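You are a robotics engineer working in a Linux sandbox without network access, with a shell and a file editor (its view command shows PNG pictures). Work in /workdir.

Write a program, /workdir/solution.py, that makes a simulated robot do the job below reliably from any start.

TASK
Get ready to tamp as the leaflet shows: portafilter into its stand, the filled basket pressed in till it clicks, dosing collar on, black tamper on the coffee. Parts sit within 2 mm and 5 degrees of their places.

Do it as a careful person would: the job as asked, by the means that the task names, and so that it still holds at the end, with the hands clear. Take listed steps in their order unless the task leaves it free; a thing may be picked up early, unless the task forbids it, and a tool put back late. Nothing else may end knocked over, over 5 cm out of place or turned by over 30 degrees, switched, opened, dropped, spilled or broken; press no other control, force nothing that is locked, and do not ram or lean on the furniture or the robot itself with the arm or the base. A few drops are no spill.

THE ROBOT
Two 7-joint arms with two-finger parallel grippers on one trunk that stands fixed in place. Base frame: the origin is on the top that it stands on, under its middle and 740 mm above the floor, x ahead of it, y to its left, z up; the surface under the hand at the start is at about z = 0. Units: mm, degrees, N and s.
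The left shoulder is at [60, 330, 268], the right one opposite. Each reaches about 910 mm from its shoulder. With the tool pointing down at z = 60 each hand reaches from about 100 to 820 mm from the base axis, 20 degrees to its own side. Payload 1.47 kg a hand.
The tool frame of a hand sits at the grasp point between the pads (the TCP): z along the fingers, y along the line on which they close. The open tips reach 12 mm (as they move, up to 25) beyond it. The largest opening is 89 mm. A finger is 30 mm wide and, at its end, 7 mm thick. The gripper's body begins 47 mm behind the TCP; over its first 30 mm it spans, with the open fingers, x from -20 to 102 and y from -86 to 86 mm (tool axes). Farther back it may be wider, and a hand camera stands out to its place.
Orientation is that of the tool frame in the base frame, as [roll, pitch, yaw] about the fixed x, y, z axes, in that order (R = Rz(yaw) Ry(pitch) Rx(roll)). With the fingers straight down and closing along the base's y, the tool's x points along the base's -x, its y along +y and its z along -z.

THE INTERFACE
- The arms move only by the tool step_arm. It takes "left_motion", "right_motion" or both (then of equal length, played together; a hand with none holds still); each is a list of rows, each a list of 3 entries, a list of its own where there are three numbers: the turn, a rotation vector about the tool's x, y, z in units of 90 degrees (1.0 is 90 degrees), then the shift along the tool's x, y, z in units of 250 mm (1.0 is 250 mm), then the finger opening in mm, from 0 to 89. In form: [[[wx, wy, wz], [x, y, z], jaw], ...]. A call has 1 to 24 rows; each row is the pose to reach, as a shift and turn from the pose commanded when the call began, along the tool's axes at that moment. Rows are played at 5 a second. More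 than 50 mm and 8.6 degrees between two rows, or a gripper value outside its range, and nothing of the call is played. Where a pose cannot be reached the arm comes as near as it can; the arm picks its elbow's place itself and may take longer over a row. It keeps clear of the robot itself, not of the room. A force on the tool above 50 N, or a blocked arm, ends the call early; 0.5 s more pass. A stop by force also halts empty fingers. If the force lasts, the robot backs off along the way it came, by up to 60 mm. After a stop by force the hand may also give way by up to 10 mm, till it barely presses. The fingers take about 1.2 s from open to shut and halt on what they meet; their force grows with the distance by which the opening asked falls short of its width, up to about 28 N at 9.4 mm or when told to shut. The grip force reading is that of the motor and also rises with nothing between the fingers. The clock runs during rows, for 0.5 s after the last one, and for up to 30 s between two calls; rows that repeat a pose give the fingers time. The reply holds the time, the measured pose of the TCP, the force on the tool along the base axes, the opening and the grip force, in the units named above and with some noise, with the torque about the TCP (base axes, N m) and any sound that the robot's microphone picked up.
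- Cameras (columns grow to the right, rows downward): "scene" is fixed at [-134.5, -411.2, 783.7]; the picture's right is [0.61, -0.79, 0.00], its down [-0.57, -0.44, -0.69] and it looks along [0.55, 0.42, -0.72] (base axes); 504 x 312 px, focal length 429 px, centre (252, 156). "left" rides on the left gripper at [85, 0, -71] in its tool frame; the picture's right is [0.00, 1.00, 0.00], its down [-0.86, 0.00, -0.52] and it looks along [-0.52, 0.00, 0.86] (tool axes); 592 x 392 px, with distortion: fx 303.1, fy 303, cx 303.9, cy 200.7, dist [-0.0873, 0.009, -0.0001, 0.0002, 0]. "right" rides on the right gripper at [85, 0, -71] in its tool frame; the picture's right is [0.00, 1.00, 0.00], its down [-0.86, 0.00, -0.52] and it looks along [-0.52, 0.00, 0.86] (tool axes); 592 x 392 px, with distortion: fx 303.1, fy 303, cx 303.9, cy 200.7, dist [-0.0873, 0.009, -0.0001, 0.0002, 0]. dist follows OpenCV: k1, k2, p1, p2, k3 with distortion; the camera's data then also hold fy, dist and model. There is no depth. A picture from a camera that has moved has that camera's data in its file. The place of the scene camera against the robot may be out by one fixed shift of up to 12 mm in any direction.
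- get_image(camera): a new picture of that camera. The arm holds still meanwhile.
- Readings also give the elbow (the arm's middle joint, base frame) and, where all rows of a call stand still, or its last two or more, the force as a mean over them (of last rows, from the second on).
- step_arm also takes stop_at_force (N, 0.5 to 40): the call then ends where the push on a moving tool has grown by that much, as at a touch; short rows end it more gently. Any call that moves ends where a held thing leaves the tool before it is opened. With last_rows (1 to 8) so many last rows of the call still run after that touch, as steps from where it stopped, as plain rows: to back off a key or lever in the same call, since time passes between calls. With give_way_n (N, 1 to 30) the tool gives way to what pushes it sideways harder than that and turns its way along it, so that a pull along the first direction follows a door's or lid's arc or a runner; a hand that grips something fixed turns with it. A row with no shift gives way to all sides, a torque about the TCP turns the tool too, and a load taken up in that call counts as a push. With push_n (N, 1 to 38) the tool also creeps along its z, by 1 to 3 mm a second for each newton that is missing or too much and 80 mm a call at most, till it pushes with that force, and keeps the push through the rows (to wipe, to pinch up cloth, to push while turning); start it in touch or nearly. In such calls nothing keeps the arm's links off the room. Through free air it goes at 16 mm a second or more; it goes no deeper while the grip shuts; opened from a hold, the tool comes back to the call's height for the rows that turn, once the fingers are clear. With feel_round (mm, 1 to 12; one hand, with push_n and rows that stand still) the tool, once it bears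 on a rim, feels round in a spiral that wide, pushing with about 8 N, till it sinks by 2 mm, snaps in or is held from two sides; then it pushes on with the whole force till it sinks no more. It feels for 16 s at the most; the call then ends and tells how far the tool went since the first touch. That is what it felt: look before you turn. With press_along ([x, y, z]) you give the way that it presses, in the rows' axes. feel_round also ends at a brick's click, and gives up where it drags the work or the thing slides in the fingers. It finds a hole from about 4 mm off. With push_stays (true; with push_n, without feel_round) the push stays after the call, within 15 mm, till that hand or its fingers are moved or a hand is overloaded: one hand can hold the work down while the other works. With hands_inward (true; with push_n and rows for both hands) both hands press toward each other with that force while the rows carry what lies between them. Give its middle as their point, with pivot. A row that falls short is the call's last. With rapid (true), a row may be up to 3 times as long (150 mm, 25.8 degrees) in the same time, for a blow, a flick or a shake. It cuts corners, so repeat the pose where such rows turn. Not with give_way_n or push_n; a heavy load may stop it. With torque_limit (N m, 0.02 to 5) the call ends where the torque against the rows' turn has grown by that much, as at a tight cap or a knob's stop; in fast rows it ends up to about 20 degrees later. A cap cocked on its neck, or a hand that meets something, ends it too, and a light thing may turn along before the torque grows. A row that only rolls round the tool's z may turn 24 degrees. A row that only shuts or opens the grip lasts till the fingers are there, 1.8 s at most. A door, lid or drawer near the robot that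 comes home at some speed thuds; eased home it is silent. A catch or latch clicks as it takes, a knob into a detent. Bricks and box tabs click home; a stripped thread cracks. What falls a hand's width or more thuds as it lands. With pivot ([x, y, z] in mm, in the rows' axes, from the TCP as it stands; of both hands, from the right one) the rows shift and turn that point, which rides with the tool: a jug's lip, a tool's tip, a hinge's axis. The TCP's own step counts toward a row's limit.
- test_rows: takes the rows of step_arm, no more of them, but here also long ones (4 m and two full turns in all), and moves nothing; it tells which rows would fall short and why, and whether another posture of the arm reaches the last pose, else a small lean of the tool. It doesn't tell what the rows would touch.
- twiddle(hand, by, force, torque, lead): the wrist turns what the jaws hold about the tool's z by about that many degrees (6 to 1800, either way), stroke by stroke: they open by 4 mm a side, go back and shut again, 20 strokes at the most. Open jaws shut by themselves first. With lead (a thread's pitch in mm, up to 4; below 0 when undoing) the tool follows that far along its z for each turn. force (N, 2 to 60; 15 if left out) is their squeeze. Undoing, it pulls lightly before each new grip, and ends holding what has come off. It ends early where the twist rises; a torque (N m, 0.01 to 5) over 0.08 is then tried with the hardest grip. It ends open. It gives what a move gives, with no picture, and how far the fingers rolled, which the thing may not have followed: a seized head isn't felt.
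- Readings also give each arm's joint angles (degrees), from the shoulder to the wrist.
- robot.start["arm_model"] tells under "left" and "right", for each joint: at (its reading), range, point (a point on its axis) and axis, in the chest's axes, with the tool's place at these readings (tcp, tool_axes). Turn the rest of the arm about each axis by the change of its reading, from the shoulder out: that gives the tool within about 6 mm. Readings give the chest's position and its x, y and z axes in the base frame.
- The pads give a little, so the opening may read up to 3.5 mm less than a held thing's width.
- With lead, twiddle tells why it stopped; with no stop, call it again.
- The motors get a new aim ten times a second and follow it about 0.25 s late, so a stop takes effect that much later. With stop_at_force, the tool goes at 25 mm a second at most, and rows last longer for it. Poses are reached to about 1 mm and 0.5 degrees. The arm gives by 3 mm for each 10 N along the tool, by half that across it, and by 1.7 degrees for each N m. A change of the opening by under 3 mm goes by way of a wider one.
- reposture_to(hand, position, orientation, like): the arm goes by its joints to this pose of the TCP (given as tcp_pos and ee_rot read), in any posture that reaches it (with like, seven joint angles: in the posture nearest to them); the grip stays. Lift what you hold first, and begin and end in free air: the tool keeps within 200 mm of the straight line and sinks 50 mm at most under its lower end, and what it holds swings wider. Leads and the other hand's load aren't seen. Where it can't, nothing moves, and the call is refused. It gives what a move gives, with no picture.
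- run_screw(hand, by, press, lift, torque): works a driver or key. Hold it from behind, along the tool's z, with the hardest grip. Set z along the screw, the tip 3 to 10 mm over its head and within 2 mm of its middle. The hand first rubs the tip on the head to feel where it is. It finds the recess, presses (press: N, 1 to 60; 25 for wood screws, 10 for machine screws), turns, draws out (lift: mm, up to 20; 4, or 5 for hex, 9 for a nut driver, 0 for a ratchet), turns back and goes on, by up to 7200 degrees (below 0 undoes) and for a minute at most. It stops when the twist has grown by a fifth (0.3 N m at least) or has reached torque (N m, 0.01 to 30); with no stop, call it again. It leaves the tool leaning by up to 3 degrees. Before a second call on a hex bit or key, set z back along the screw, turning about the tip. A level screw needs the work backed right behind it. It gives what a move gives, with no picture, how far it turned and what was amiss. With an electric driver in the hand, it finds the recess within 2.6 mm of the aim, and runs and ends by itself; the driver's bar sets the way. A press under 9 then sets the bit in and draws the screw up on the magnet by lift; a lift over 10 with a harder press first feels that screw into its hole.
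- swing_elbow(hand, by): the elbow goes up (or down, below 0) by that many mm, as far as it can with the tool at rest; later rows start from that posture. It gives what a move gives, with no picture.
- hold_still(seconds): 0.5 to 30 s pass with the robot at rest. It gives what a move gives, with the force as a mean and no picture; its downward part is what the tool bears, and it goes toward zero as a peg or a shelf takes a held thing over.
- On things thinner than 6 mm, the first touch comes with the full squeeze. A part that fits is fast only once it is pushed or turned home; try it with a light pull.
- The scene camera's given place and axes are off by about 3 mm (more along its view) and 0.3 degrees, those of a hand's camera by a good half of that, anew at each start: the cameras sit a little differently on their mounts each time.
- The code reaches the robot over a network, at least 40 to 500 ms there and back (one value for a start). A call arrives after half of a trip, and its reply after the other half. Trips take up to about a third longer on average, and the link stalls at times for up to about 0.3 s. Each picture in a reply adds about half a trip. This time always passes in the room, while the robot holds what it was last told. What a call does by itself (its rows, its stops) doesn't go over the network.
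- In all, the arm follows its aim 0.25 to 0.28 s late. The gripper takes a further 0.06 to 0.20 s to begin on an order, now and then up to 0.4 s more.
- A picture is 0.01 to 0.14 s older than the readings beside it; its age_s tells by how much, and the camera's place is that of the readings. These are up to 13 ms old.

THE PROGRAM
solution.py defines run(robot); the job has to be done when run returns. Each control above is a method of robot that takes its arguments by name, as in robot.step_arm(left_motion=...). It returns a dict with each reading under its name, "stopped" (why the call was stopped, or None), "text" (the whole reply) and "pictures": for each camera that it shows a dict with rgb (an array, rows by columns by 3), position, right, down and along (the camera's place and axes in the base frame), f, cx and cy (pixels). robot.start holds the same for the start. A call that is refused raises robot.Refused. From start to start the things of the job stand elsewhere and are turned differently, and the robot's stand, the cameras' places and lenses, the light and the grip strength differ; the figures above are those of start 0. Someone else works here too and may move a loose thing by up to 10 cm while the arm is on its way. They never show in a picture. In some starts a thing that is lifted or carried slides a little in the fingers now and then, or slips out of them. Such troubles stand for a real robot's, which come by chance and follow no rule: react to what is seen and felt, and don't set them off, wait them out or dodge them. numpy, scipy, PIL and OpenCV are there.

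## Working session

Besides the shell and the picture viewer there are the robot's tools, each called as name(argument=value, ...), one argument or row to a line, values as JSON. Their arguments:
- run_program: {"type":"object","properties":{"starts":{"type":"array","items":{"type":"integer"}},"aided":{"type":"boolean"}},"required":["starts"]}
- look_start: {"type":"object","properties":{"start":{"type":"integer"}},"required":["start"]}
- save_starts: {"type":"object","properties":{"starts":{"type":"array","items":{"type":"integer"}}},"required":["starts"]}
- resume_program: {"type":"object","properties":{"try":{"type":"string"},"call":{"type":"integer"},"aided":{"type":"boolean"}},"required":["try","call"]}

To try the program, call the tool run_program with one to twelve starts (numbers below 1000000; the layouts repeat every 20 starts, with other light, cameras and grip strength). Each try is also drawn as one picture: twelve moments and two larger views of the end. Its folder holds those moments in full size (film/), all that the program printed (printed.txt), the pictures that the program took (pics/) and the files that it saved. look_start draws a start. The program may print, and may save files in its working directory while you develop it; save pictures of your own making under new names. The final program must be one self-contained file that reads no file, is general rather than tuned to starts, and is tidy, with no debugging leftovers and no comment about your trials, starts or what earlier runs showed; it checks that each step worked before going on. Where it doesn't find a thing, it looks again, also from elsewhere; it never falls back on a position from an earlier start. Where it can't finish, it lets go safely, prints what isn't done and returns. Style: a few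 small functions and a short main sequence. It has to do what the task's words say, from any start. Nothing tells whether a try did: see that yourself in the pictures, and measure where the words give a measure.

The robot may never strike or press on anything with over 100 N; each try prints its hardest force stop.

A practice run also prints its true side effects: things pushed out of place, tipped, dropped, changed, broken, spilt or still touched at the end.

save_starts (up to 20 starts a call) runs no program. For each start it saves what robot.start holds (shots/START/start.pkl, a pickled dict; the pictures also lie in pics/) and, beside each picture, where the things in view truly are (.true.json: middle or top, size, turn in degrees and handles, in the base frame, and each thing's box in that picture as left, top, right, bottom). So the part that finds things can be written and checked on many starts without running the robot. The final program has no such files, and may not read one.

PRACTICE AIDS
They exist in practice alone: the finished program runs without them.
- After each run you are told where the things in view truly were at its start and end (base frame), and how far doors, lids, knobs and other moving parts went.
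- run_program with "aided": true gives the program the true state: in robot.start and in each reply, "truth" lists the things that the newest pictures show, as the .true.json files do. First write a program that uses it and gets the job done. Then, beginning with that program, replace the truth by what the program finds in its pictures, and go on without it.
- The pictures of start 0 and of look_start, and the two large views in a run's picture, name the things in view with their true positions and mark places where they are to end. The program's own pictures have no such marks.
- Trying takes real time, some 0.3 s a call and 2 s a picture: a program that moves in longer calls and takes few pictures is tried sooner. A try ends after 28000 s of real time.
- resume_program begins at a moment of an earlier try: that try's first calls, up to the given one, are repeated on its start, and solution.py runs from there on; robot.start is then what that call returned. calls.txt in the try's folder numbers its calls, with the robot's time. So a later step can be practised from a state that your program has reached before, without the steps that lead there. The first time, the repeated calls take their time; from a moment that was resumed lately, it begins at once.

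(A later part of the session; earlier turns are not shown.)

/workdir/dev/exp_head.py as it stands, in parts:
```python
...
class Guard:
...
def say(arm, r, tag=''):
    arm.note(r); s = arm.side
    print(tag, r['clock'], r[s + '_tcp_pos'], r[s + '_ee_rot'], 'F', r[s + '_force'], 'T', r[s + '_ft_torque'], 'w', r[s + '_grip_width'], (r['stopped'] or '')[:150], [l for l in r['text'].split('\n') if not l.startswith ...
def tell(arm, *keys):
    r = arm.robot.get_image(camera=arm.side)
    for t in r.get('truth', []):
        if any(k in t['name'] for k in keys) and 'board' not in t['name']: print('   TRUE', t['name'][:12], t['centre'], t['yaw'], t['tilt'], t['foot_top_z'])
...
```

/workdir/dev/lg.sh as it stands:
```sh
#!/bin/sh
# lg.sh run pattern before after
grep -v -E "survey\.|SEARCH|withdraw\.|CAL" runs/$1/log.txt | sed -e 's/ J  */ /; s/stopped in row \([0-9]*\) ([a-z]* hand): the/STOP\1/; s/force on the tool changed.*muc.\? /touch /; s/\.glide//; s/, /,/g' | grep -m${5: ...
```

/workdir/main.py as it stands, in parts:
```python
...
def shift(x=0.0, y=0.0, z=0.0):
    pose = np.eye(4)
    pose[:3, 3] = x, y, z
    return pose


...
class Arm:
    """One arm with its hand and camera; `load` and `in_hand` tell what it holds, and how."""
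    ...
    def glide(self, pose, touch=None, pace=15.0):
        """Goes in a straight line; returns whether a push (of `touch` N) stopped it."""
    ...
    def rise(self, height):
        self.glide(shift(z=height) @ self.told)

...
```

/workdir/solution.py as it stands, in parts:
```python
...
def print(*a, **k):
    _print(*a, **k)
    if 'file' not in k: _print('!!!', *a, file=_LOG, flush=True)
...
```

```bash
cd /workdir; sed -n 322,340p main.py; grep -n -E "tamper" runs/014_start13/log.txt | head -50 | cut -c1-200
```

```text
        if scores[k, i, j] < 0.6:
            return
        yield shift(*TABLE[i, j]) @ turn(z=yaws[k]), scores[k, i, j]
        scores[:, norm(TABLE - TABLE[i, j], axis=2) < 40] = 0


def search(views, part):
    """Where the part stands in the view that shows it best, or None."""
    found = []
    for view in views:
        for guess, colour_match in likely_poses(view, part):
            if part is STAND:
                pose, support = measure([view], part, shift(z=-4) @ guess, 4, 1, 0)
            else:
                pose, support = measure([view], part, guess, 4, 3, 6 if part.round else 2)
            if support > GOOD_FIT:
                found.append((support + colour_match, pose))
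    return max(found, key=lambda entry: entry[0])[1] if found else None

14:   SEARCH [0, 1] tamper (array([ 367.7, -287.2,    4.2]), 'ERR', array([ 2.3,  1. , -3.8,  0. ,  0.9]))
51:   SEARCH [10, 11] tamper (array([ 366.9, -287.2,    3.2]), 'ERR', array([ 2.1,  1.1, -4.8,  0. ,  1.7]))
92:   SEARCH [21, 22] tamper (array([ 366. , -286.9,    4. ]), 'ERR', array([ 1.7,  1.2, -4.1,  0. ,  2.3]))
127:   SEARCH [31, 32] tamper (array([ 368.5, -287.4,    4.1]), 'ERR', array([ 2.6,  1. , -3.9,  0. ,  0.6]))
130:   FIT hover_over [33] tamper 0.69 [ 367.4 -286.5    4.3] tilt 0.4 moved [1.4 0.2] ERR [ 1.5  1.7 -3.7  0.   0.4]
133:   FIT pick [34] tamper 0.59 [ 367.1 -286.7    6.5] tilt 0.5 moved [2.1 0.4] ERR [ 0.9  1.6 -1.5  0.   0.5]
134:   FIT pick [33, 34] tamper 0.59 [ 367.2 -286.6    6.5] tilt 0.5 moved [2.2 0.5] ERR [ 0.9  1.7 -1.5  0.   0.5]
137:   FIT check_hold [35] tamper 0.62 [ 366.7 -287.1    8. ] tilt 1.0 moved [1.6 1.4] ERR [ 0.6  0.1 -0.   0.   1. ]
139:   FIT check_hold [36] tamper 0.62 [ 366.5 -287.1   24.9] tilt 1.5 moved [0.6 0.5] ERR [ 0.3 -0.2  0.9  0.   1.5]
142:   FIT check_hold [37] tamper 0.65 [343.2  59.6 155.2] tilt 0.5 moved [0.6 0.3] ERR [ 0.9 -0.6  1.2  0.  -1.5]
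146:   FIT check_hold [38] tamper 0.66 [362.1   6.7  96.4] tilt 0.2 moved [0.5 0.1] ERR [ 0.1 -0.2  0.4  0.  -1.8]
150:   FIT check_hold [39] tamper 0.66 [363.2   6.1  93.9] tilt 0.7 moved [0.4 0.5] ERR [ 0.3 -0.3 -0.1  0.  -1.3]
154:   FIT check_hold [40] tamper 0.65 [364.6   6.1  95.2] tilt 0.3 moved [0.3 0.3] ERR [ 0.5 -1.1  0.2  0.  -0.7]
158:   FIT check_hold [41] tamper 0.64 [361.5   6.4  95.1] tilt 0.5 moved [0.3 0.3] ERR [ 0.2 -0.9  0.1  0.  -0.5]
163:   FIT check_hold [42] tamper 0.67 [363.8   4.5  97. ] tilt 0.3 moved [0.3 0.4] ERR [ 1.1 -0.5  1.   0.  -0.7]
167:   FIT check_hold [43] tamper 0.66 [363.1   6.1  95.6] tilt 0.2 moved [0.1 0.1] ERR [ 0.2 -0.9  0.6  0.  -0.8]
172:   FIT check_hold [44] tamper 0.65 [363.1   6.1  94.1] tilt 0.4 moved [0.1 0.1] ERR [ 0.8 -0.8  0.1  0.  -0.6]
176:   FIT check_hold [45] tamper 0.66 [363.3   4.5  94.3] tilt 0.2 moved [0.3 0.1] ERR [ 0.5 -0.5  0.3  0.  -0.8]
180:   FIT check_hold [46] tamper 0.65 [363.7   5.4  94.7] tilt 0.2 moved [0.2 0.1] ERR [-0.2 -0.6  0.7  0.  -0.8]
184:   FIT check_hold [47] tamper 0.63 [362.7   7.7  95.3] tilt 0.3 moved [0.2 0.1] ERR [ 0.6 -0.1  0.3  0.  -1.7]
188:   FIT check_hold [48] tamper 0.66 [361.6   3.3  95.2] tilt 0.3 moved [0.2 0. ] ERR [ 0.5 -0.5  0.2  0.  -0.7]
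192:   FIT check_hold [49] tamper 0.62 [364.1   9.9  97. ] tilt 0.2 moved [0.3 0.2] ERR [ 1.1 -0.3  0.   0.  -0.8]
197:   FIT check_hold [50] tamper 0.63 [360.8   6.   95.6] tilt 0.1 moved [0.2 0.3] ERR [ 0.8  0.1  0.6  0.  -0.9]
202:!!! tamper: the tamper does not go home
206:   FIT check_hold [51] tamper 0.65 [343.5  57.1 155.7] tilt 0.2 moved [0.4 0.3] ERR [ 0.6 -1.   0.7  0.  -0.8]
210:   FIT check_hold [52] tamper 0.65 [362.    6.2  95. ] tilt 0.2 moved [0.2 0.2] ERR [ 1.   0.   1.   0.  -0.8]
214:   FIT check_hold [53] tamper 0.65 [362.7   6.3  96.2] tilt 0.5 moved [0.4 0.5] ERR [ 1.  -1.   1.2  0.  -0.5]
219:   FIT check_hold [54] tamper 0.65 [363.1   5.6  95.2] tilt 0.2 moved [0.2 0.3] ERR [ 0.9 -0.5  1.2  0.  -0.8]
224:   FIT check_hold [55] tamper 0.45 [362.1   6.1  57.2] tilt 1.6 moved [1.3 1.5] ERR [ 0.7  0.3  0.2  0.  -0.4]
227:   FIT inspect [56] tamper 0.44 [361.7   7.2  56.2] tilt 0.8 moved [2.7 0.8] ERR [0.6 0.6 0.2 0.  0.8]
```

```bash
cd /workdir; grep -h -E "SEARCH.*tamper" runs/014_start{4,10,14,6}/log.txt | cut -c1-200; echo; for s in 4 10 14; do echo == $s; grep -E "FIT (hover|pick).*tamper|!!!" runs/014_start$s/log.txt | cut -c1-200; done
```

```text
   SEARCH [0, 1] tamper (array([ 280. , -319.1,    5.1]), 'ERR', array([-5. , -6.2, -0.5,  0. , -3.8]))
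   SEARCH [10, 11] tamper (array([ 280.2, -318.4,    4.7]), 'ERR', array([-4.6, -6.2, -0.9,  0. , -3.5]))
   SEARCH [23, 24] tamper (array([ 279.7, -317.9,    5. ]), 'ERR', array([-4.9, -5.9, -0.7,  0. , -3.2]))
   SEARCH [33, 34] tamper (array([ 279.7, -319.1,    3.7]), 'ERR', array([-4.6, -6.5, -2. ,  0. , -3. ]))
   SEARCH [38, 39] tamper (array([ 231.4, -141.9,    5.1]), 'ERR', array([-49.7, 225.8,   5. ,   0. ,   3.5]))
   SEARCH [44, 45] tamper (array([ 279.4, -365.5,    3.8]), 'ERR', array([0.2, 0.7, 3.8, 0. , 0.4]))
   SEARCH [0, 1] tamper None
   SEARCH [10, 11] tamper (array([ 281.4, -242. ,    2.9]), 'ERR', array([-116.1,  211. ,    2.6,    0. ,    6.8]))
   SEARCH [23, 24] tamper (array([ 276.6, -244.9,    4.3]), 'ERR', array([-122.6,  204.6,    4.2,    0. ,    4.7]))
   SEARCH [33, 34] tamper (array([ 276.4, -245.1,    3.3]), 'ERR', array([-118.6,  204.1,    3.3,    0. ,    2. ]))
   SEARCH [38, 39] tamper (array([ 282.1, -246.9,    2.9]), 'ERR', array([-117. ,  198.3,    2.7,    0. ,    5.4]))
   SEARCH [43, 44] tamper (array([ 396.1, -448. ,    4.7]), 'ERR', array([-0.4, -0.1,  4.7,  0. ,  0.6]))
   SEARCH [47, 48] tamper (array([ 341.1, -489. ,    4.2]), 'ERR', array([ 0.1, -0.3,  4.2,  0. ,  0.4]))
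   SEARCH [0, 1] tamper (array([ 387. , -294. ,    4.1]), 'ERR', array([ 1.1, -0.7, -3.9,  0. ,  0.4]))
   SEARCH [10, 11] tamper (array([ 387.7, -294. ,    4.4]), 'ERR', array([ 1.2, -0.8, -3.6,  0. ,  0.7]))
   SEARCH [21, 22] tamper (array([ 387.2, -293.9,    4.4]), 'ERR', array([ 0.9, -0.6, -3.6,  0. ,  0.6]))
   SEARCH [31, 32] tamper (array([ 386.8, -294.1,    3.6]), 'ERR', array([ 1.1, -0.6, -4.4,  0. ,  0.7]))
   SEARCH [37, 38] tamper (array([ 282.3, -134.1,    5.3]), 'ERR', array([-114.2,  174.2,    0.2,    0. ,  -10.1]))
   SEARCH [41] tamper None
   SEARCH [42, 43] tamper (array([ 394.4, -300.6,    6. ]), 'ERR', array([ 0.1, -0.6, -0.1,  0. , -0.8]))
   SEARCH [0, 1] tamper (array([ 485.9, -176.7,    5.3]), 'ERR', array([ 1.1, -0.5,  0.9,  0. , -1.8]))
   SEARCH [10, 11] tamper (array([ 485.6, -176.4,    4.7]), 'ERR', array([ 1.2, -0.4,  0.2,  0. , -1.3]))
   SEARCH [24, 25] tamper (array([ 487.3, -175.9,    2.5]), 'ERR', array([ 2.8,  0.4, -2. ,  0. , -1.4]))
   SEARCH [34, 35] tamper (array([ 486.9, -176.5,    4.7]), 'ERR', array([ 2. , -0.2,  0.2,  0. , -2. ]))
   SEARCH [38, 39] tamper (array([ 522.3, -233.7,    4.9]), 'ERR', array([-3.4,  4.3,  4.9,  0. ,  1.5]))
   SEARCH [44, 45] tamper (array([ 527.2, -238.8,    1. ]), 'ERR', array([ 0.7, -1. ,  1. ,  0. ,  1.2]))

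== 4
   FIT hover_over [35] tamper 0.64 [ 290.7 -303.7    3.6] tilt 12.3 moved [19.  15.5] ERR [-1.3 -0.  -2.4  0.  -0.7]
   FIT hover_over [36] tamper 0.67 [ 293.5 -307.2    4.2] tilt 8.6 moved [4.5 3.8] ERR [ 0.9 -0.7 -1.3  0.  -4.4]
   FIT pick [37] tamper 0.05 [ 293.4 -311.2    2.8] tilt 6.6 moved [4.3 2. ] ERR [13.7 49.8  2.5  0.   6.6]
!!! tamper: the tamper is no longer where it was
   FIT hover_over [40] tamper 0.53 [ 231.8 -135.4    2.2] tilt 11.7 moved [ 7.1 15.1] ERR [-40.8 224.4   1.3   0.   11.7]
   FIT hover_over [41] tamper 0.47 [ 232.1 -129.     4.7] tilt 21.5 moved [ 6.9 10.8] ERR [-38.9 223.    1.6   0.   21.5]
   FIT hover_over [42] tamper 0.39 [ 228.6 -130.6   -5.3] tilt 17.9 moved [10.7  4.3] ERR [-42.4 224.5  -7.4   0.   17.9]
   FIT pick [43] tamper 0.30 [ 235.1 -138.2   -9.4] tilt 14.4 moved [10.8  3.7] ERR [-38.1 218.5 -10.8   0.   14.4]
!!! tamper: the tamper is no longer where it was
   FIT hover_over [50] tamper 0.63 [ 278.6 -364.9   -0.6] tilt 0.5 moved [4.6 0.8] ERR [-0.5  0.8 -0.6  0.   0.5]
   FIT pick [51] tamper 0.62 [ 278.8 -365.4   -0.8] tilt 0.3 moved [0.6 0.2] ERR [-0.3  0.3 -0.8  0.   0.3]
   FIT pick [50, 51] tamper 0.60 [ 278.7 -365.7   -0.8] tilt 0.6 moved [0.8 1. ] ERR [-0.4  0.8 -0.8  0.   0.6]
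!!! Ready to tamp.
== 10
   FIT hover_over [35] tamper 0.48 [ 275.7 -244.5    4.3] tilt 6.6 moved [1.4 7.7] ERR [-118.2  198.9    4.     0.     6.6]
   FIT hover_over [36] tamper 0.53 [ 276.3 -243.3   -0. ] tilt 10.0 moved [4.5 5. ] ERR [-119.8  197.    -0.7    0.    10. ]
   FIT pick [37] tamper 0.19 [ 275.1 -235.7    1.9] tilt 14.7 moved [7.9 4.7] ERR [-120.9  201.1    0.5    0.    14.7]
!!! tamper: the tamper is no longer where it was
   FIT hover_over [40] tamper 0.46 [ 276.  -242.6    5. ] tilt 11.4 moved [7.8 8.8] ERR [-120.   196.7    4.2    0.    11.4]
   FIT hover_over [41] tamper 0.51 [ 276.4 -241.8    1.2] tilt 17.3 moved [3.9 6. ] ERR [-119.1  193.1   -0.8    0.    17.3]
   FIT pick [42] tamper 0.29 [ 275.7 -250.2   -3.6] tilt 14.2 moved [9.7 3.2] ERR [-120.2  187.    -5.     0.    14.2]
!!! tamper: the tamper is no longer where it was
   FIT hover_over [45] tamper 0.54 [ 395.9 -448.7    3.3] tilt 0.3 moved [1.6 0.5] ERR [-0.2 -0.9  3.3  0.   0.3]
   FIT pick [46] tamper 0.02 [ 396.4 -447.8    4. ] tilt 0.3 moved [1.3 0.5] ERR [55.7 41.1  4.   0.   0.3]
!!! tamper: the tamper is no longer where it was
   FIT hover_over [49] tamper 0.62 [ 341.2 -489.7    0.2] tilt 0.2 moved [4.1 0.4] ERR [ 0.1 -0.8  0.2  0.   0.2]
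   FIT pick [50] tamper 0.56 [ 341.  -488.9   -0. ] tilt 0.1 moved [0.9 0.3] ERR [ 0.1  0.1 -0.   0.   0.1]
   FIT pick [49, 50] tamper 0.59 [ 341.2 -489.2    0.7] tilt 0.2 moved [0.7 0.1] ERR [ 0.1 -0.3  0.7  0.   0.2]
!!! Ready to tamp.
== 14
   FIT hover_over [33] tamper 0.71 [ 386.3 -292.2    5.3] tilt 0.2 moved [2.6 0.8] ERR [ 0.2  0.9 -2.7  0.   0.2]
   FIT pick [34] tamper 0.56 [ 386.3 -292.6    7. ] tilt 0.6 moved [1.7 0.5] ERR [ 0.2  0.8 -1.   0.   0.6]
   FIT pick [33, 34] tamper 0.62 [ 386.3 -292.5    7.1] tilt 0.3 moved [1.8 0.1] ERR [ 0.2  0.7 -0.9  0.   0.3]
!!! tamper: the tamper is not in the hand
   FIT hover_over [39] tamper 0.46 [ 272.6 -137.9    2.3] tilt 9.1 moved [10.8 12.9] ERR [-114.7  173.9   -3.2    0.    -4.9]
   FIT hover_over [40] tamper 0.52 [ 275.8 -132.9    1. ] tilt 15.8 moved [6.1 6.7] ERR [-106.5  179.7   -5.6    0.     1.8]
   FIT hover_over [41] tamper 0.34 [ 270.1 -137.4    7.6] tilt 21.8 moved [9.8 6.4] ERR [-108.5  177.8   -0.6    0.     7.8]
!!! tamper: the tamper is no longer where it was
   FIT hover_over [44] tamper 0.63 [ 394.6 -304.1    4.7] tilt 10.0 moved [3.8 3.2] ERR [ 0.2 -1.7 -1.   0.  -4. ]
   FIT pick [45] tamper 0.67 [ 394.1 -299.5    6.8] tilt 13.9 moved [5.1 3.9] ERR [ 0.1 -0.   0.5  0.  -0.1]
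   FIT pick [44, 45] tamper 0.61 [ 394.2 -299.6    5.4] tilt 13.0 moved [4.5 3. ] ERR [ 0.1  0.5 -0.8  0.  -1. ]
!!! Ready to tamp.
```

```bash
cd /workdir; python3 dev/rec.py 3 0.9 014_start4:34,35,37,39,40,43 014_start10:34,35,37; echo done
```

```text
done
```

View /workdir/pics/a.png

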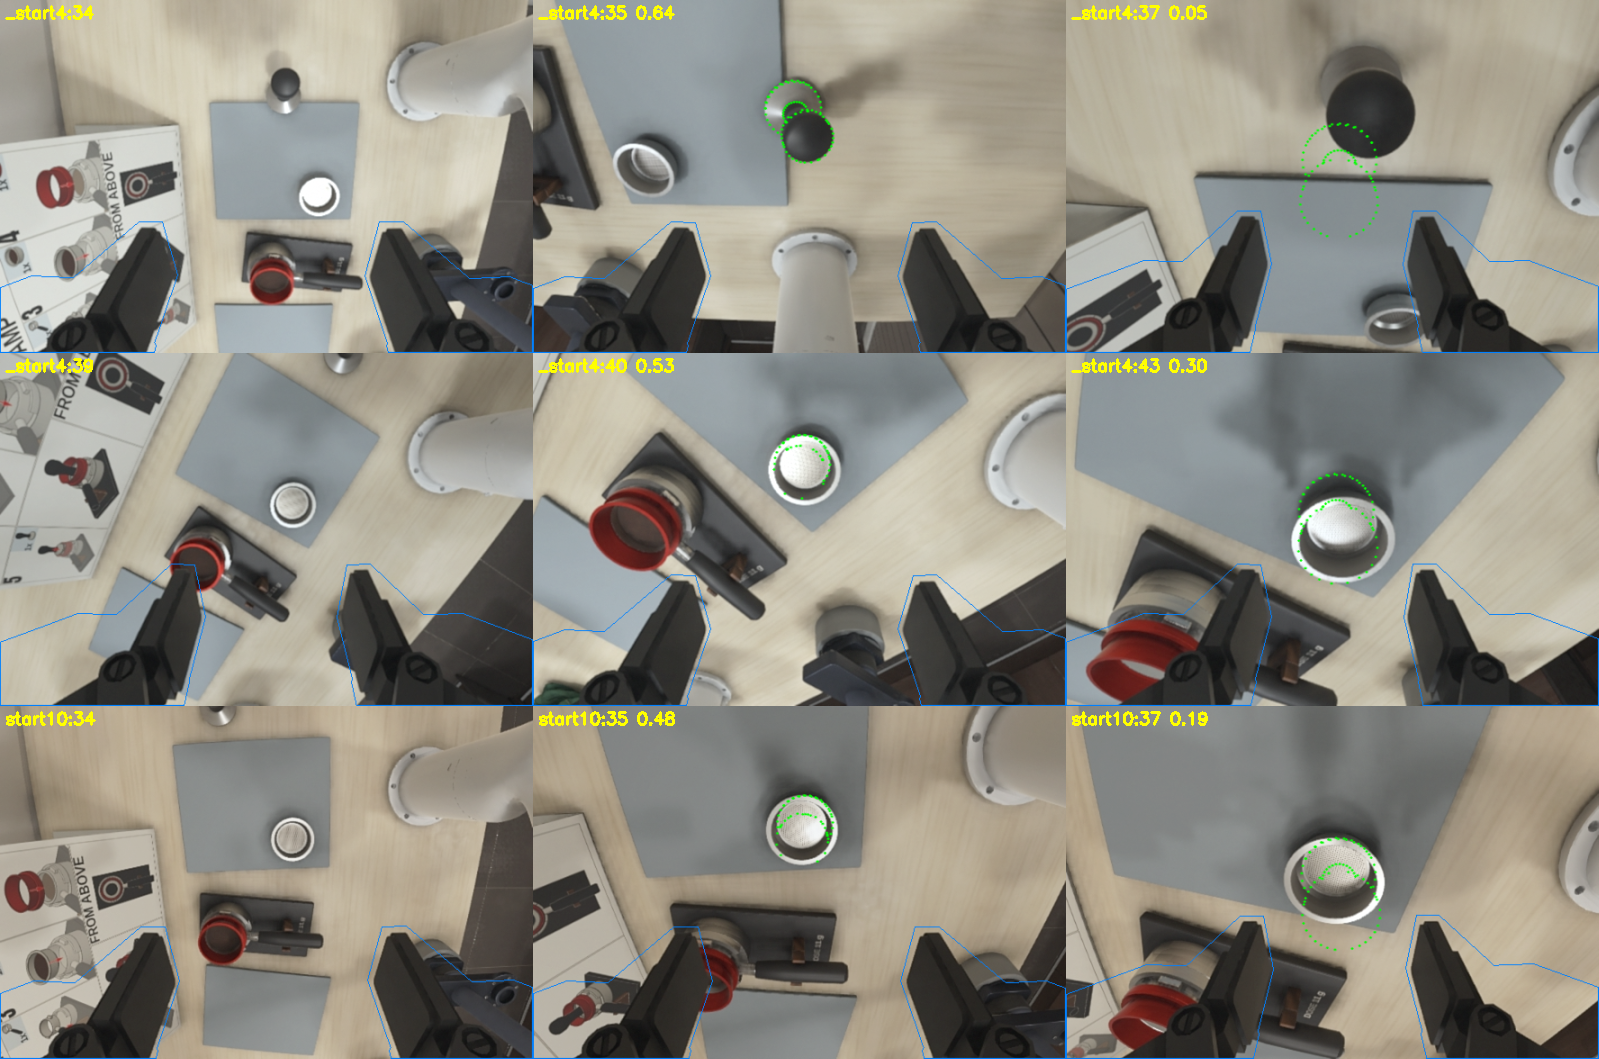

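```bash
cd /workdir; for s in 6 12 14; do echo == $s; dev/lg.sh 014_start$s 'not in the hand' 12 0; done
```

```text
== 6
184 test_rows every row is in reach
185 342.0 pick r [525.5,-236.2,122.9] [-179.9,-0.3,-90.0] F [-0.9,-0.8,0.1] w 66.3 
   FIT pick [41] tamper 0.60 [ 524.8 -236.7    0.4] tilt 0.2 moved [1.6 0.3] ERR [-0.2  0.2  0.4  0.   0.2]
   FIT pick [40,41] tamper 0.60 [ 525.  -236.5    0.1] tilt 0.1 moved [2.  0.1] ERR [-0.   0.5  0.1  0.   0.1]
188 346.8 pick r [524.9,-236.6,83.8] [179.8,-0.2,-90.1] F [0.3,-0.3,0.8] w 66.3 
189 349.3 pick.set_jaw r [524.9,-236.6,83.9] [179.8,-0.2,-90.1] F [-0.4,0.4,0.4] w 40.7 
   FIT check_hold [42] tamper 0.59 [ 525.  -236.3    0.5] tilt 1.1 moved [0.5 1.1] ERR [-0.1 -0.1  0.5  0.   1.1]
192 352.8 pick.rise r [525.7,-235.1,99.0] [179.7,-0.2,-90.1] F [0.1,-0.2,-2.3] w 40.7 
   FIT check_hold [43] tamper 0.59 [ 525.5 -234.7   15.7] tilt 1.2 moved [0.2 0.1] ERR [-0.4 -0.6  0.7  0.   1.2]
195 357.7 pick.rise r [526.3,-235.8,199.6] [-179.6,-0.1,-90.1] F [0.1,0.0,0.1] w 0.1 STOP8 held thing left the tool; the comma 
196 358.8 pick.rise r [525.3,-235.5,206.7] [-179.7,-0.1,-90.0] F [-0.6,-0.2,-0.2] w 0.1 
197 360.9 put.aim.travel r [365.6,170.1,239.1] [180.0,-1.3,-72.9] F [-0.3,-0.3,0.0] w 0.1 [58,23,1,84,-1,73,132]  
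!!! tamper: the tamper is not in the hand
== 12
61 test_rows every row is in reach
62 118.0 pick r [242.3,-284.9,78.9] [-179.9,13.5,-30.0] F [0.3,1.1,0.3] w 88.8 
   FIT pick [13] filled basket 0.72 [ 233.5 -279.8    8. ] tilt 0.7 moved [2.2 0.8] ERR [-0.4  0.1  0.   0.   0.7]
   FIT pick [12,13] filled basket 0.70 [ 233.8 -279.7    8.2] tilt 0.7 moved [2.4 1.3] ERR [-0.2  0.2  0.2  0.   0.7]
65 122.6 pick r [237.0,-281.3,46.2] [-179.4,12.1,-29.9] F [-0.7,0.0,-0.8] w 88.8 STOP3 touch 
66 123.7 pick.rise r [236.5,-281.4,49.2] [-179.4,12.2,-29.9] F [0.2,-0.5,0.4] w 88.8 
67 125.9 pick.set_jaw r [236.7,-281.3,49.4] [-179.5,12.3,-29.9] F [-0.3,0.3,1.5] w 67.7 
   FIT check_hold [14] filled basket 0.65 [ 234.3 -279.2    8.2] tilt 0.6 moved [0.7 0.4] ERR [ 0.3 -0.3  0.2  0.   0.6]
70 129.1 pick.rise r [236.5,-281.4,64.2] [-179.5,12.2,-29.9] F [0.3,0.9,-0.3] w 67.7 
   FIT check_hold [15] filled basket 0.63 [ 233.8 -279.1   22.8] tilt 0.8 moved [0.3 0.2] ERR [ 0.8 -0.3 -0.2  0.   0.8]
73 133.3 pick.rise r [236.6,-282.0,166.9] [-179.5,12.3,-29.9] F [0.6,-0.5,-0.3] w 67.7 
74 135.7 put.aim.travel r [295.1,24.6,183.1] [179.5,11.5,-23.9] F [-1.0,-1.2,0.7] w 28.6 [49,-3,3,128,13,59,68] stopped (right hand): the held thing left the tool; the co
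!!! filled basket: the filled basket is not in the hand
== 14
151 test_rows every row is in reach
152 264.2 pick r [385.8,-290.9,127.9] [-180.0,-0.2,-90.0] F [0.5,-0.1,-0.3] w 65.5 
   FIT pick [34] tamper 0.56 [ 386.3 -292.6    7. ] tilt 0.6 moved [1.7 0.5] ERR [ 0.2  0.8 -1.   0.   0.6]
   FIT pick [33,34] tamper 0.62 [ 386.3 -292.5    7.1] tilt 0.3 moved [1.8 0.1] ERR [ 0.2  0.7 -0.9  0.   0.3]
155 268.5 pick r [386.5,-291.6,91.7] [-180.0,-0.2,-90.0] F [0.0,0.4,-0.6] w 65.5 
156 270.3 pick.set_jaw r [386.6,-291.5,92.0] [-180.0,-0.2,-90.0] F [0.0,-0.8,0.4] w 41.0 
   FIT check_hold [35] tamper 0.61 [ 386.6 -292.9    8.9] tilt 1.3 moved [1.9 1.5] ERR [-0.4 -0.9  0.9  0.   1.3]
159 273.6 pick.rise r [386.5,-292.1,107.5] [-180.0,-0.2,-90.0] F [-0.3,-0.2,-3.1] w 41.0 
   FIT check_hold [36] tamper 0.62 [ 386.6 -293.7   24.1] tilt 1.1 moved [0.2 0.2] ERR [ 0.5 -0.5  1.1  0.   1.1]
162 277.9 pick.rise r [386.7,-291.4,199.4] [-179.7,-0.2,-90.0] F [0.0,0.5,0.8] w 0.0 STOP7 held thing left the tool; the comma 
163 279.0 pick.rise r [386.1,-291.2,207.4] [-179.8,-0.2,-90.0] F [-0.3,0.6,-0.9] w 0.0 
164 281.2 put.aim.travel r [247.2,61.7,241.4] [-180.0,-1.3,-67.0] F [0.0,-0.6,0.7] w 0.0 [61,-7,4,122,-1,66,132]  
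!!! tamper: the tamper is not in the hand
```

```bash
cd /workdir; sed -n 140,230p runs/014_start13/log.txt | sed -e 's/ J  */ /; s/stopped in row \([0-9]*\) ([a-z]* hand): the/STOP\1/; s/force on the tool changed.*muc.\? /touch /; s/\.glide//; s/, /,/g' | cut -c1-150 | grep -v check_hold
```

```text
162 243.8 pick.rise r [367.6,-288.4,206.7] [-179.8,-0.3,-89.9] F [0.2,-0.3,-2.9] w 40.9 
163 246.4 put.aim.travel r [341.5,62.0,237.2] [-179.9,-1.8,-68.4] F [0.3,-0.3,-3.3] w 40.9 [48,3,8,112,-2,66,124]  
   FIT aim [37] dosing collar 0.73 [362.7   5.6  60.3] tilt 0.0 moved [2.5 0. ] ERR [ 0.7  0.6 -0.7  0.   0. ]
166 251.9 put.lower r [363.0,11.4,202.2] [179.6,-2.0,-68.4] F [-0.9,0.8,-3.3] w 40.9 
167 253.6 put.lower r [361.2,9.4,178.2] [179.6,-2.0,-68.4] F [0.7,0.5,-3.1] w 40.9 
170 255.8 put.lower r [361.0,9.3,178.5] [179.6,-2.0,-68.4] F [0.5,0.1,-3.6] w 40.9 
171 261.7 put.lower r [361.5,8.4,149.9] [179.6,-2.0,-68.4] F [-0.4,-0.2,-3.6] w 40.9 STOP24 force on the tool changed by as mu 
172 262.8 put.lower.rise r [362.1,8.8,176.3] [179.6,-2.0,-68.4] F [-0.1,-0.3,-3.8] w 40.9 
175 265.0 put.lower r [363.5,7.7,177.8] [179.9,-1.3,-68.4] F [0.1,0.1,-1.8] w 40.9 
176 270.4 put.lower r [362.4,7.6,152.3] [179.8,-1.3,-68.4] F [-0.4,0.5,-3.3] w 40.9 STOP24 force on the tool changed by as mu 
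177 271.4 put.lower.rise r [363.5,8.0,177.3] [179.8,-1.3,-68.4] F [-0.2,-0.4,-3.6] w 40.9 
180 273.7 put.lower r [362.1,9.3,177.4] [179.8,-1.3,-68.9] F [-0.7,-0.7,-3.6] w 40.9 
181 279.3 put.lower r [360.9,8.7,150.3] [179.8,-1.4,-68.9] F [-1.1,-0.5,-3.1] w 40.9 STOP24 force on the tool changed by as mu 
182 280.4 put.lower.rise r [360.4,8.0,177.2] [179.8,-1.3,-68.9] F [0.5,-0.5,-2.9] w 40.9 
185 282.7 put.lower r [361.2,7.2,177.7] [179.3,-1.5,-68.4] F [0.3,0.9,-2.5] w 40.9 
186 288.1 put.lower r [361.3,6.6,149.1] [179.3,-1.6,-68.4] F [-0.4,-0.5,-2.9] w 40.9 
187 289.3 put.lower r [361.3,6.8,148.5] [179.4,-1.5,-68.4] F [0.7,-0.4,-3.0] w 40.9 STOP2 touch 
188 290.4 put.lower.rise r [363.2,6.5,179.6] [179.4,-1.5,-68.4] F [-0.2,0.1,-3.1] w 40.9 
191 292.6 put.lower r [363.2,8.5,178.2] [179.3,-1.6,-68.4] F [0.1,0.0,-2.7] w 40.9 
192 298.3 put.lower r [362.4,8.4,150.4] [179.3,-1.5,-68.4] F [-0.3,-0.3,-2.2] w 40.9 STOP24 force on the tool changed by as mu 
193 299.4 put.lower.rise r [362.5,8.2,178.1] [179.3,-1.5,-68.4] F [0.2,0.2,-3.0] w 40.9 
196 301.6 put.lower r [360.8,8.2,177.9] [180.0,-1.8,-68.4] F [0.5,-1.1,-3.2] w 40.9 
197 307.1 put.lower r [360.6,7.3,149.3] [180.0,-1.8,-68.4] F [-0.1,0.1,-3.2] w 40.9 
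198 307.9 put.lower r [360.9,7.6,149.3] [180.0,-1.8,-68.4] F [-1.2,-0.5,-2.8] w 40.9 STOP1 touch 
199 308.9 put.lower.rise r [361.6,8.2,176.0] [180.0,-1.8,-68.4] F [-0.4,0.3,-3.6] w 40.9 
202 311.4 put.lower r [363.1,6.9,176.3] [179.8,-1.3,-68.9] F [-0.1,0.5,-2.4] w 40.9 
203 317.1 put.lower r [362.5,6.5,150.1] [179.7,-1.3,-68.9] F [-0.2,0.2,-2.2] w 40.9 STOP24 force on the tool changed by as mu 
204 318.1 put.lower.rise r [363.1,6.0,176.7] [179.5,-1.4,-68.9] F [-0.9,-0.3,-4.1] w 40.9 
207 320.4 put.lower r [363.7,7.0,176.8] [179.5,-1.5,-68.4] F [1.3,-0.5,-2.6] w 40.9 
208 324.9 put.lower r [364.0,8.1,156.7] [179.5,-1.4,-68.4] F [-0.6,0.7,-2.3] w 40.9 STOP19 force on the tool changed by as mu 
209 325.9 put.lower.rise r [363.3,7.3,177.2] [179.5,-1.4,-68.4] F [-0.1,-0.4,-2.7] w 40.9 
212 328.2 put.lower r [359.9,9.0,176.9] [179.7,-1.9,-68.4] F [-0.7,0.2,-3.0] w 40.9 
213 333.5 put.lower r [361.3,9.7,152.1] [179.7,-1.9,-68.4] F [0.5,0.7,-2.9] w 40.9 STOP23 force on the tool changed by as mu 
214 334.6 put.lower.rise r [361.8,10.0,178.0] [179.7,-1.9,-68.4] F [-0.1,-0.2,-2.5] w 40.9 
217 336.9 put.lower r [361.9,6.4,177.9] [179.7,-1.9,-68.4] F [-0.2,0.2,-2.8] w 40.9 
218 342.6 put.lower r [361.1,5.5,149.3] [179.6,-1.9,-68.4] F [0.2,-0.6,-2.3] w 40.9 STOP24 force on the tool changed by as mu 
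219 343.8 put.lower.rise r [360.8,6.3,177.1] [179.7,-1.9,-68.4] F [-0.7,0.0,-2.7] w 40.9 
222 346.0 put.lower r [363.1,9.8,177.4] [179.7,-1.3,-68.7] F [-0.3,0.0,-3.4] w 40.9 
223 350.4 put.lower r [363.2,9.4,157.0] [179.6,-1.4,-68.6] F [-0.6,0.0,-3.5] w 40.9 STOP19 force on the tool changed by as mu 
224 351.5 put.lower.rise r [363.1,11.4,179.7] [179.6,-1.3,-68.6] F [-1.0,-0.4,-2.3] w 40.9 
227 353.7 put.lower r [360.1,7.9,179.7] [179.7,-1.3,-68.6] F [0.6,0.1,-2.3] w 40.9 
228 359.2 put.lower r [360.1,7.1,151.5] [179.6,-1.4,-68.6] F [0.4,0.4,-3.5] w 40.9 
229 360.7 put.lower r [360.7,8.3,149.9] [179.6,-1.4,-68.6] F [0.5,-0.3,-2.1] w 40.9 STOP4 touch 
230 361.7 put.lower.rise r [360.1,7.8,178.4] [179.6,-1.3,-68.6] F [0.0,0.6,-2.8] w 40.9 
233 364.0 put.lower r [363.3,6.2,178.5] [179.6,-1.3,-68.7] F [0.2,0.4,-2.9] w 40.9 
234 369.4 put.lower r [362.5,5.8,149.8] [179.6,-1.4,-68.7] F [-1.8,0.6,-1.3] w 40.9 
235 370.5 put.lower r [362.2,6.2,149.5] [179.5,-1.3,-68.6] F [-0.8,-0.3,-3.0] w 40.9 STOP2 touch 
236 371.6 put.lower.rise r [363.3,5.6,178.8] [179.6,-1.3,-68.7] F [-0.9,-0.4,-2.8] w 40.9 
!!! tamper: the tamper does not go home
237 373.0 withdraw.rise r [364.7,6.4,230.7] [179.6,-1.3,-68.6] F [-1.3,0.0,-3.2] w 40.9 
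238 375.2 withdraw.park.go_to_post.travel r [329.3,-480.0,340.0] [180.0,-14.7,-89.8] F [0.7,0.4,-2.3] w 40.9 [-19,-38,0,134,-14,80,73]  
239 378.3 put.aim.travel r [342.7,58.9,238.0] [179.7,-1.4,-68.4] F [-0.2,-0.4,-3.2] w 40.9 [44,3,10,112,-2,66,124]  
   FIT aim [51] dosing collar 0.72 [362.7   4.9  60.4] tilt 0.0 moved [0.7 0. ] ERR [ 0.7  0.9 -0.6  0.   0. ]
242 383.8 put.lower r [360.6,7.9,203.5] [179.7,-1.4,-68.4] F [0.5,0.1,-2.9] w 40.9 
243 385.4 put.lower r [361.2,8.0,177.2] [179.7,-1.4,-68.4] F [-0.5,-0.2,-3.3] w 40.9 
246 387.7 put.lower r [361.9,7.1,178.5] [179.7,-1.4,-68.5] F [0.1,0.7,-2.7] w 40.9 
247 393.4 put.lower r [362.0,7.7,149.8] [179.6,-1.4,-68.4] F [-0.8,-0.7,-1.3] w 40.9 STOP24 force on the tool changed by as mu 
248 394.5 put.lower.rise r [362.0,7.9,177.9] [179.7,-1.4,-68.4] F [0.2,-0.1,-2.3] w 40.9 
251 396.7 put.lower r [362.4,8.9,178.2] [179.9,-1.9,-68.4] F [0.2,-0.1,-2.7] w 40.9 
252 402.1 put.lower r [361.9,7.9,150.2] [179.9,-1.9,-68.4] F [0.0,-0.7,-2.8] w 40.9 
253 403.2 put.lower r [361.9,7.8,150.0] [179.8,-1.9,-68.4] F [-0.3,0.6,-3.2] w 40.9 STOP2 touch 
254 404.3 put.lower.rise r [361.7,7.8,177.7] [179.9,-1.9,-68.4] F [-0.1,-0.3,-3.2] w 40.9 
257 406.6 put.lower r [360.9,8.3,177.3] [179.9,-1.9,-68.8] F [-0.6,0.4,-3.1] w 40.9 
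258 412.1 put.lower r [360.9,8.2,148.7] [179.8,-1.9,-68.9] F [-0.3,0.9,-2.8] w 40.9 
259 414.6 put.lower r [360.9,8.0,139.7] [179.9,-1.9,-68.9] F [-0.1,0.8,-2.3] w 40.9 STOP10 force on the tool changed by as mu 
260 415.8 put.lower r [360.9,8.1,139.7] [179.9,-1.8,-68.9] F [-0.1,-0.2,-2.8] w 40.9 STOP3 touch 
263 418.7 put.let_go.set_jaw r [360.8,9.4,140.3] [179.7,-2.0,-69.0] F [-0.2,-0.5,0.2] w 62.7 
264 420.1 put.let_go r [361.1,9.3,183.8] [179.8,-2.0,-69.0] F [0.5,0.1,0.6] w 62.7 
   FIT inspect [56] tamper 0.44 [361.7   7.2  56.2] tilt 0.8 moved [2.7 0.8] ERR [0.6 0.6 0.2 0.  0.8]
267 423.1 withdraw.rise r [361.3,9.6,230.9] [179.8,-2.0,-69.0] F [0.9,-0.8,-0.6] w 62.7 
268 425.9 withdraw.park.go_to_post.travel r [330.9,-479.7,339.8] [179.9,-15.0,-90.0] F [0.1,-0.7,-0.2] w 62.7 [-19,-38,0,134,-14,80,73]  
!!! Ready to tamp.
```

```bash
cd /workdir; sed -n 165,173p runs/014_start13/calls.txt | cut -c1-200; cat > dev/e2.py <<'EOF'

def run(robot):
    robot = Guard(robot, 300, 500)
    arm = Arm(robot, 'right'); arm.jaw = 0.0
    top = shift(361.0, 8.2, 165) @ shift(*-arm.pose[:3, 3]) @ arm.pose
    tell(arm, 'tamper', 'basket', 'collar')
    for mode in ('spiral2', 'spiral3', 'feel'):
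      for off in [(1.5, 0), (0, 1.5), (-1.5, 0), (0, -1.5)]:
        arm.glide(shift(*off) @ top)
        hit = arm.glide(shift(*off, -30) @ top, touch=2.5, pace=1.2)
        print(mode, off, 'hit', hit, arm.pose[:3, 3])
        if arm.pose[2, 3] > 144:
            down = (arm.told[:3, :3].T @ [0, 0, -1]).tolist()
            if mode == 'feel':
                r = robot.step_arm(right_motion=[[[0, 0, 0], [0, 0, 0], 0]] * 3, push_n=4, feel_round=3, press_along=down)
            else:
                k = np.arange(1, 25); rad = 2.0 * np.minimum(k / 16, 1); rad[-2:] = 0; a = np.radians(45 * k)
                pts = np.c_[rad * np.cos(a), rad * np.sin(a), 0 * k] @ arm.told[:3, :3]
                r = robot.step_arm(right_motion=[[[0, 0, 0], (p / 250).tolist(), 0] for p in pts], push_n=float(mode[-1]), press_along=down)
            say(arm, r, '   ' + mode); arm.told = arm.pose
            tell(arm, 'tamper', 'collar')
        arm.rise(165 - arm.pose[2, 3])
EOF
cat main.py dev/exp_head.py dev/e2.py > solution.py
```

```text
165 247.6 s get_image
166 251.9 s step_arm
167 253.6 s step_arm
168 254.7 s hold_still
169 254.8 s get_image
170 255.8 s step_arm
171 261.7 s step_arm
172 262.8 s step_arm
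173 263.9 s hold_still
```

resume_program(
  try="014_start13",
  call=169,
  aided=true,
)

```text
start 13: the program ran to its end; ended at 378 s after 57 calls; force stops 0; side effects: tamp tamper is still touched; picture: runs/015_start13/film.png
truly, at the start (base frame, mm): tamping stand middle [313.0, 13.0, 28.0], turned -100.0 degrees; bottomless portafilter middle [237.0, 202.0, 19.0], turned 87.0 degrees; dosing collar middle [406.0, -165.0, 22.0], turned -99.0 degrees; black tamper middle [366.0, -288.0, 52.0], turned -57.0 degrees; filled coffee basket middle [225.0, -306.0, 17.0], turned -176.0 degrees; tamping leaflet middle [603.0, 26.0, 133.0], turned -90.0 degrees; tamping fittings board middle [344.0, -206.0, 4.0], turned -99.0 degrees; empty filter basket middle [292.0, -146.0, 20.0], turned -99.0 degrees; tamping parts board middle [363.0, 212.0, 4.0], turned -89.0 degrees
truly, at the end (base frame, mm): tamping stand middle [313.0, 13.0, 28.0], turned -99.0 degrees; bottomless portafilter middle [296.0, 14.0, 53.0], turned -99.0 degrees; dosing collar middle [360.0, 4.0, 75.0], turned -98.0 degrees; black tamper middle [361.0, 5.0, 126.0], turned -37.0 degrees; filled coffee basket middle [360.0, 4.0, 56.0], turned -155.0 degrees; empty filter basket middle [292.0, -146.0, 20.0], turned -99.0 degrees; tamping leaflet middle [603.0, 26.0, 133.0], turned -90.0 degrees; tamping parts board middle [363.0, 212.0, 4.0], turned -89.0 degrees; tamping fittings board middle [344.0, -206.0, 4.0], turned -99.0 degrees; green t-shirt middle [252.0, 633.0, 44.0], its own corners (two of the hem, then the upper outer ends) [[244.0, 727.0, 4.0], [271.0, 623.0, 2.0], [123.0, 714.0, 12.0], [312.0, 702.0, 1.0]], the middle of its top edge [220.0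, 523.0, 4.0], 12% lying open
4.2 [361.9, 8.7, 142.7] [179.4, -2.1, -68.5] F [-1.9, -2.0, -3.0] T [-0.1, 0.13, -0.01] w 40.9  
   TRUE dosing colla [362.0, 5.0, 75.0] -95.0 0 [61.0, 89.0]
   TRUE black tamper [362.0, 7.0, 104.0] -36.0 2 [59.0, 149.0]
spiral3 (0, 1.5) hit True [361.5   9.5 151.5]
   spiral3 315.2 [361.1, 8.7, 139.8] [179.9, -1.9, -68.5] F [-1.1, -3.5, 3.5] T [-0.11, 0.11, 0.03] w 40.9  
   TRUE dosing colla [361.0, 5.0, 75.0] -95.0 0 [61.0, 89.0]
   TRUE black tamper [362.0, 7.0, 101.0] -36.0 2 [56.0, 146.0]
spiral3 (-1.5, 0) hit True [359.9   7.9 149.6]
   spiral3 326.1 [359.5, 8.6, 139.7] [179.6, -2.1, -67.9] F [-1.4, -2.0, 0.7] T [-0.05, 0.02, -0.01] w 40.9  
   TRUE dosing colla [358.0, 6.0, 75.0] -95.0 0 [61.0, 89.0]
   TRUE black tamper [359.0, 7.0, 101.0] -36.0 1 [57.0, 145.0]
spiral3 (0, -1.5) hit True [360.4   6.4 151.8]
   spiral3 336.4 [360.6, 5.6, 143.0] [179.7, -1.8, -68.5] F [0.9, 0.3, -1.8] T [0.03, 0.02, -0.02] w 40.9  
   TRUE dosing colla [360.0, 3.0, 75.0] -96.0 0 [61.0, 89.0]
   TRUE black tamper [361.0, 4.0, 104.0] -37.0 1 [60.0, 148.0]
feel (1.5, 0) hit True [362.2   8.4 150.4]
   feel 345.5 [360.9, 7.0, 139.4] [179.9, -1.8, -68.5] F [-1.0, 0.0, -1.7] T [-0.02, -0.01, 0.02] w 40.9 stopped in row 3 (right hand): it sank and bears again, or is held from two sides; the commanded pose is now the measured one ['the right tool went since the first touch: [-1.1, -1.4, -10.7]']
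   TRUE dosing colla [361.0, 6.0, 75.0] -95.0 0 [61.0, 89.0]
   TRUE black tamper [361.0, 6.0, 101.0] -37.0 1 [57.0, 145.0]
feel (0, 1.5) hit True [361.9  10.8 152.5]
   feel 360.0 [359.9, 7.9, 139.6] [179.9, -1.8, -68.6] F [0.4, -0.5, -1.2] T [0.03, -0.02, -0.01] w 40.0 stopped in row 3 (right hand): it sank and bears again, or is held from two sides; the commanded pose is now the measured one ['the right tool went since the first touch: [-1.4, -3.2, -11.4]']
   TRUE dosing colla [361.0, 5.0, 75.0] -97.0 0 [61.0, 89.0]
   TRUE black tamper [360.0, 6.0, 101.0] -37.0 1 [57.0, 145.0]
feel (-1.5, 0) hit True [359.8   8.7 149.8]
   feel 369.3 [360.0, 7.6, 139.6] [179.9, -1.8, -68.1] F [0.4, -0.2, -2.1] T [0.02, -0.03, -0.03] w 40.0 stopped in row 3 (right hand): it sank and bears again, or is held from two sides; the commanded pose is now the measured one ['the right tool went since the first touch: [-0.6, -1.0, -10.1]']
   TRUE dosing colla [360.0, 6.0, 75.0] -97.0 0 [61.0, 89.0]
   TRUE black tamper [360.0, 6.0, 101.0] -36.0 1 [57.0, 145.0]
feel (0, -1.5) hit True [361.2   7.  139.6]
```

```bash
cd /workdir; ls runs | tail -3; cat runs/015_start13/printed.txt | cut -c1-230
```

```text
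014_start8
014_start9
015_start13
   TRUE dosing colla [362.0, 5.0, 75.0] -94.0 0 [61.0, 89.0]
   TRUE black tamper [362.0, 7.0, 140.0] -36.0 2 [95.0, 185.0]
   TRUE filled coffe [361.0, 5.0, 56.0] -155.0 0 [44.0, 68.0]
   TRUE empty filter [292.0, -146.0, 20.0] -99.0 0 [8.0, 32.0]
spiral2 (1.5, 0) hit True [362.5   7.3 150.1]
   spiral2 264.9 [361.9, 7.2, 149.4] [179.2, -2.1, -68.5] F [-3.8, -1.1, 0.9] T [-0.12, 0.19, -0.06] w 40.9  
   TRUE dosing colla [362.0, 4.0, 75.0] -94.0 0 [61.0, 89.0]
   TRUE black tamper [362.0, 5.0, 111.0] -36.0 2 [65.0, 156.0]
spiral2 (0, 1.5) hit True [362.3   8.2 153.5]
   spiral2 275.2 [361.9, 8.8, 150.1] [179.7, -1.9, -68.5] F [-2.3, -1.6, 0.6] T [-0.08, 0.13, -0.04] w 40.9  
   TRUE dosing colla [362.0, 4.0, 75.0] -95.0 0 [61.0, 89.0]
   TRUE black tamper [363.0, 6.0, 111.0] -36.0 3 [65.0, 157.0]
spiral2 (-1.5, 0) hit True [359.6   7.8 140.4]
spiral2 (0, -1.5) hit True [360.9   7.1 148.6]
   spiral2 293.1 [361.2, 6.6, 144.4] [179.2, -2.2, -68.4] F [0.0, -1.0, -2.3] T [-0.01, -0.04, 0.0] w 40.9  
   TRUE dosing colla [361.0, 3.0, 75.0] -96.0 0 [61.0, 89.0]
   TRUE black tamper [361.0, 5.0, 106.0] -36.0 1 [61.0, 150.0]
spiral3 (1.5, 0) hit True [362.6   8.5 150.6]
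   spiral3 304.2 [361.9, 8.7, 142.7] [179.4, -2.1, -68.5] F [-1.9, -2.0, -3.0] T [-0.1, 0.13, -0.01] w 40.9  
   TRUE dosing colla [362.0, 5.0, 75.0] -95.0 0 [61.0, 89.0]
   TRUE black tamper [362.0, 7.0, 104.0] -36.0 2 [59.0, 149.0]
spiral3 (0, 1.5) hit True [361.5   9.5 151.5]
   spiral3 315.2 [361.1, 8.7, 139.8] [179.9, -1.9, -68.5] F [-1.1, -3.5, 3.5] T [-0.11, 0.11, 0.03] w 40.9  
   TRUE dosing colla [361.0, 5.0, 75.0] -95.0 0 [61.0, 89.0]
   TRUE black tamper [362.0, 7.0, 101.0] -36.0 2 [56.0, 146.0]
spiral3 (-1.5, 0) hit True [359.9   7.9 149.6]
   spiral3 326.1 [359.5, 8.6, 139.7] [179.6, -2.1, -67.9] F [-1.4, -2.0, 0.7] T [-0.05, 0.02, -0.01] w 40.9  
   TRUE dosing colla [358.0, 6.0, 75.0] -95.0 0 [61.0, 89.0]
   TRUE black tamper [359.0, 7.0, 101.0] -36.0 1 [57.0, 145.0]
spiral3 (0, -1.5) hit True [360.4   6.4 151.8]
   spiral3 336.4 [360.6, 5.6, 143.0] [179.7, -1.8, -68.5] F [0.9, 0.3, -1.8] T [0.03, 0.02, -0.02] w 40.9  
   TRUE dosing colla [360.0, 3.0, 75.0] -96.0 0 [61.0, 89.0]
   TRUE black tamper [361.0, 4.0, 104.0] -37.0 1 [60.0, 148.0]
feel (1.5, 0) hit True [362.2   8.4 150.4]
   feel 345.5 [360.9, 7.0, 139.4] [179.9, -1.8, -68.5] F [-1.0, 0.0, -1.7] T [-0.02, -0.01, 0.02] w 40.9 stopped in row 3 (right hand): it sank and bears again, or is held from two sides; the commanded pose is now the measured one
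   TRUE dosing colla [361.0, 6.0, 75.0] -95.0 0 [61.0, 89.0]
   TRUE black tamper [361.0, 6.0, 101.0] -37.0 1 [57.0, 145.0]
feel (0, 1.5) hit True [361.9  10.8 152.5]
   feel 360.0 [359.9, 7.9, 139.6] [179.9, -1.8, -68.6] F [0.4, -0.5, -1.2] T [0.03, -0.02, -0.01] w 40.0 stopped in row 3 (right hand): it sank and bears again, or is held from two sides; the commanded pose is now the measured one
   TRUE dosing colla [361.0, 5.0, 75.0] -97.0 0 [61.0, 89.0]
   TRUE black tamper [360.0, 6.0, 101.0] -37.0 1 [57.0, 145.0]
feel (-1.5, 0) hit True [359.8   8.7 149.8]
   feel 369.3 [360.0, 7.6, 139.6] [179.9, -1.8, -68.1] F [0.4, -0.2, -2.1] T [0.02, -0.03, -0.03] w 40.0 stopped in row 3 (right hand): it sank and bears again, or is held from two sides; the commanded pose is now the measured one
   TRUE dosing colla [360.0, 6.0, 75.0] -97.0 0 [61.0, 89.0]
   TRUE black tamper [360.0, 6.0, 101.0] -36.0 1 [57.0, 145.0]
feel (0, -1.5) hit True [361.2   7.  139.6]
```

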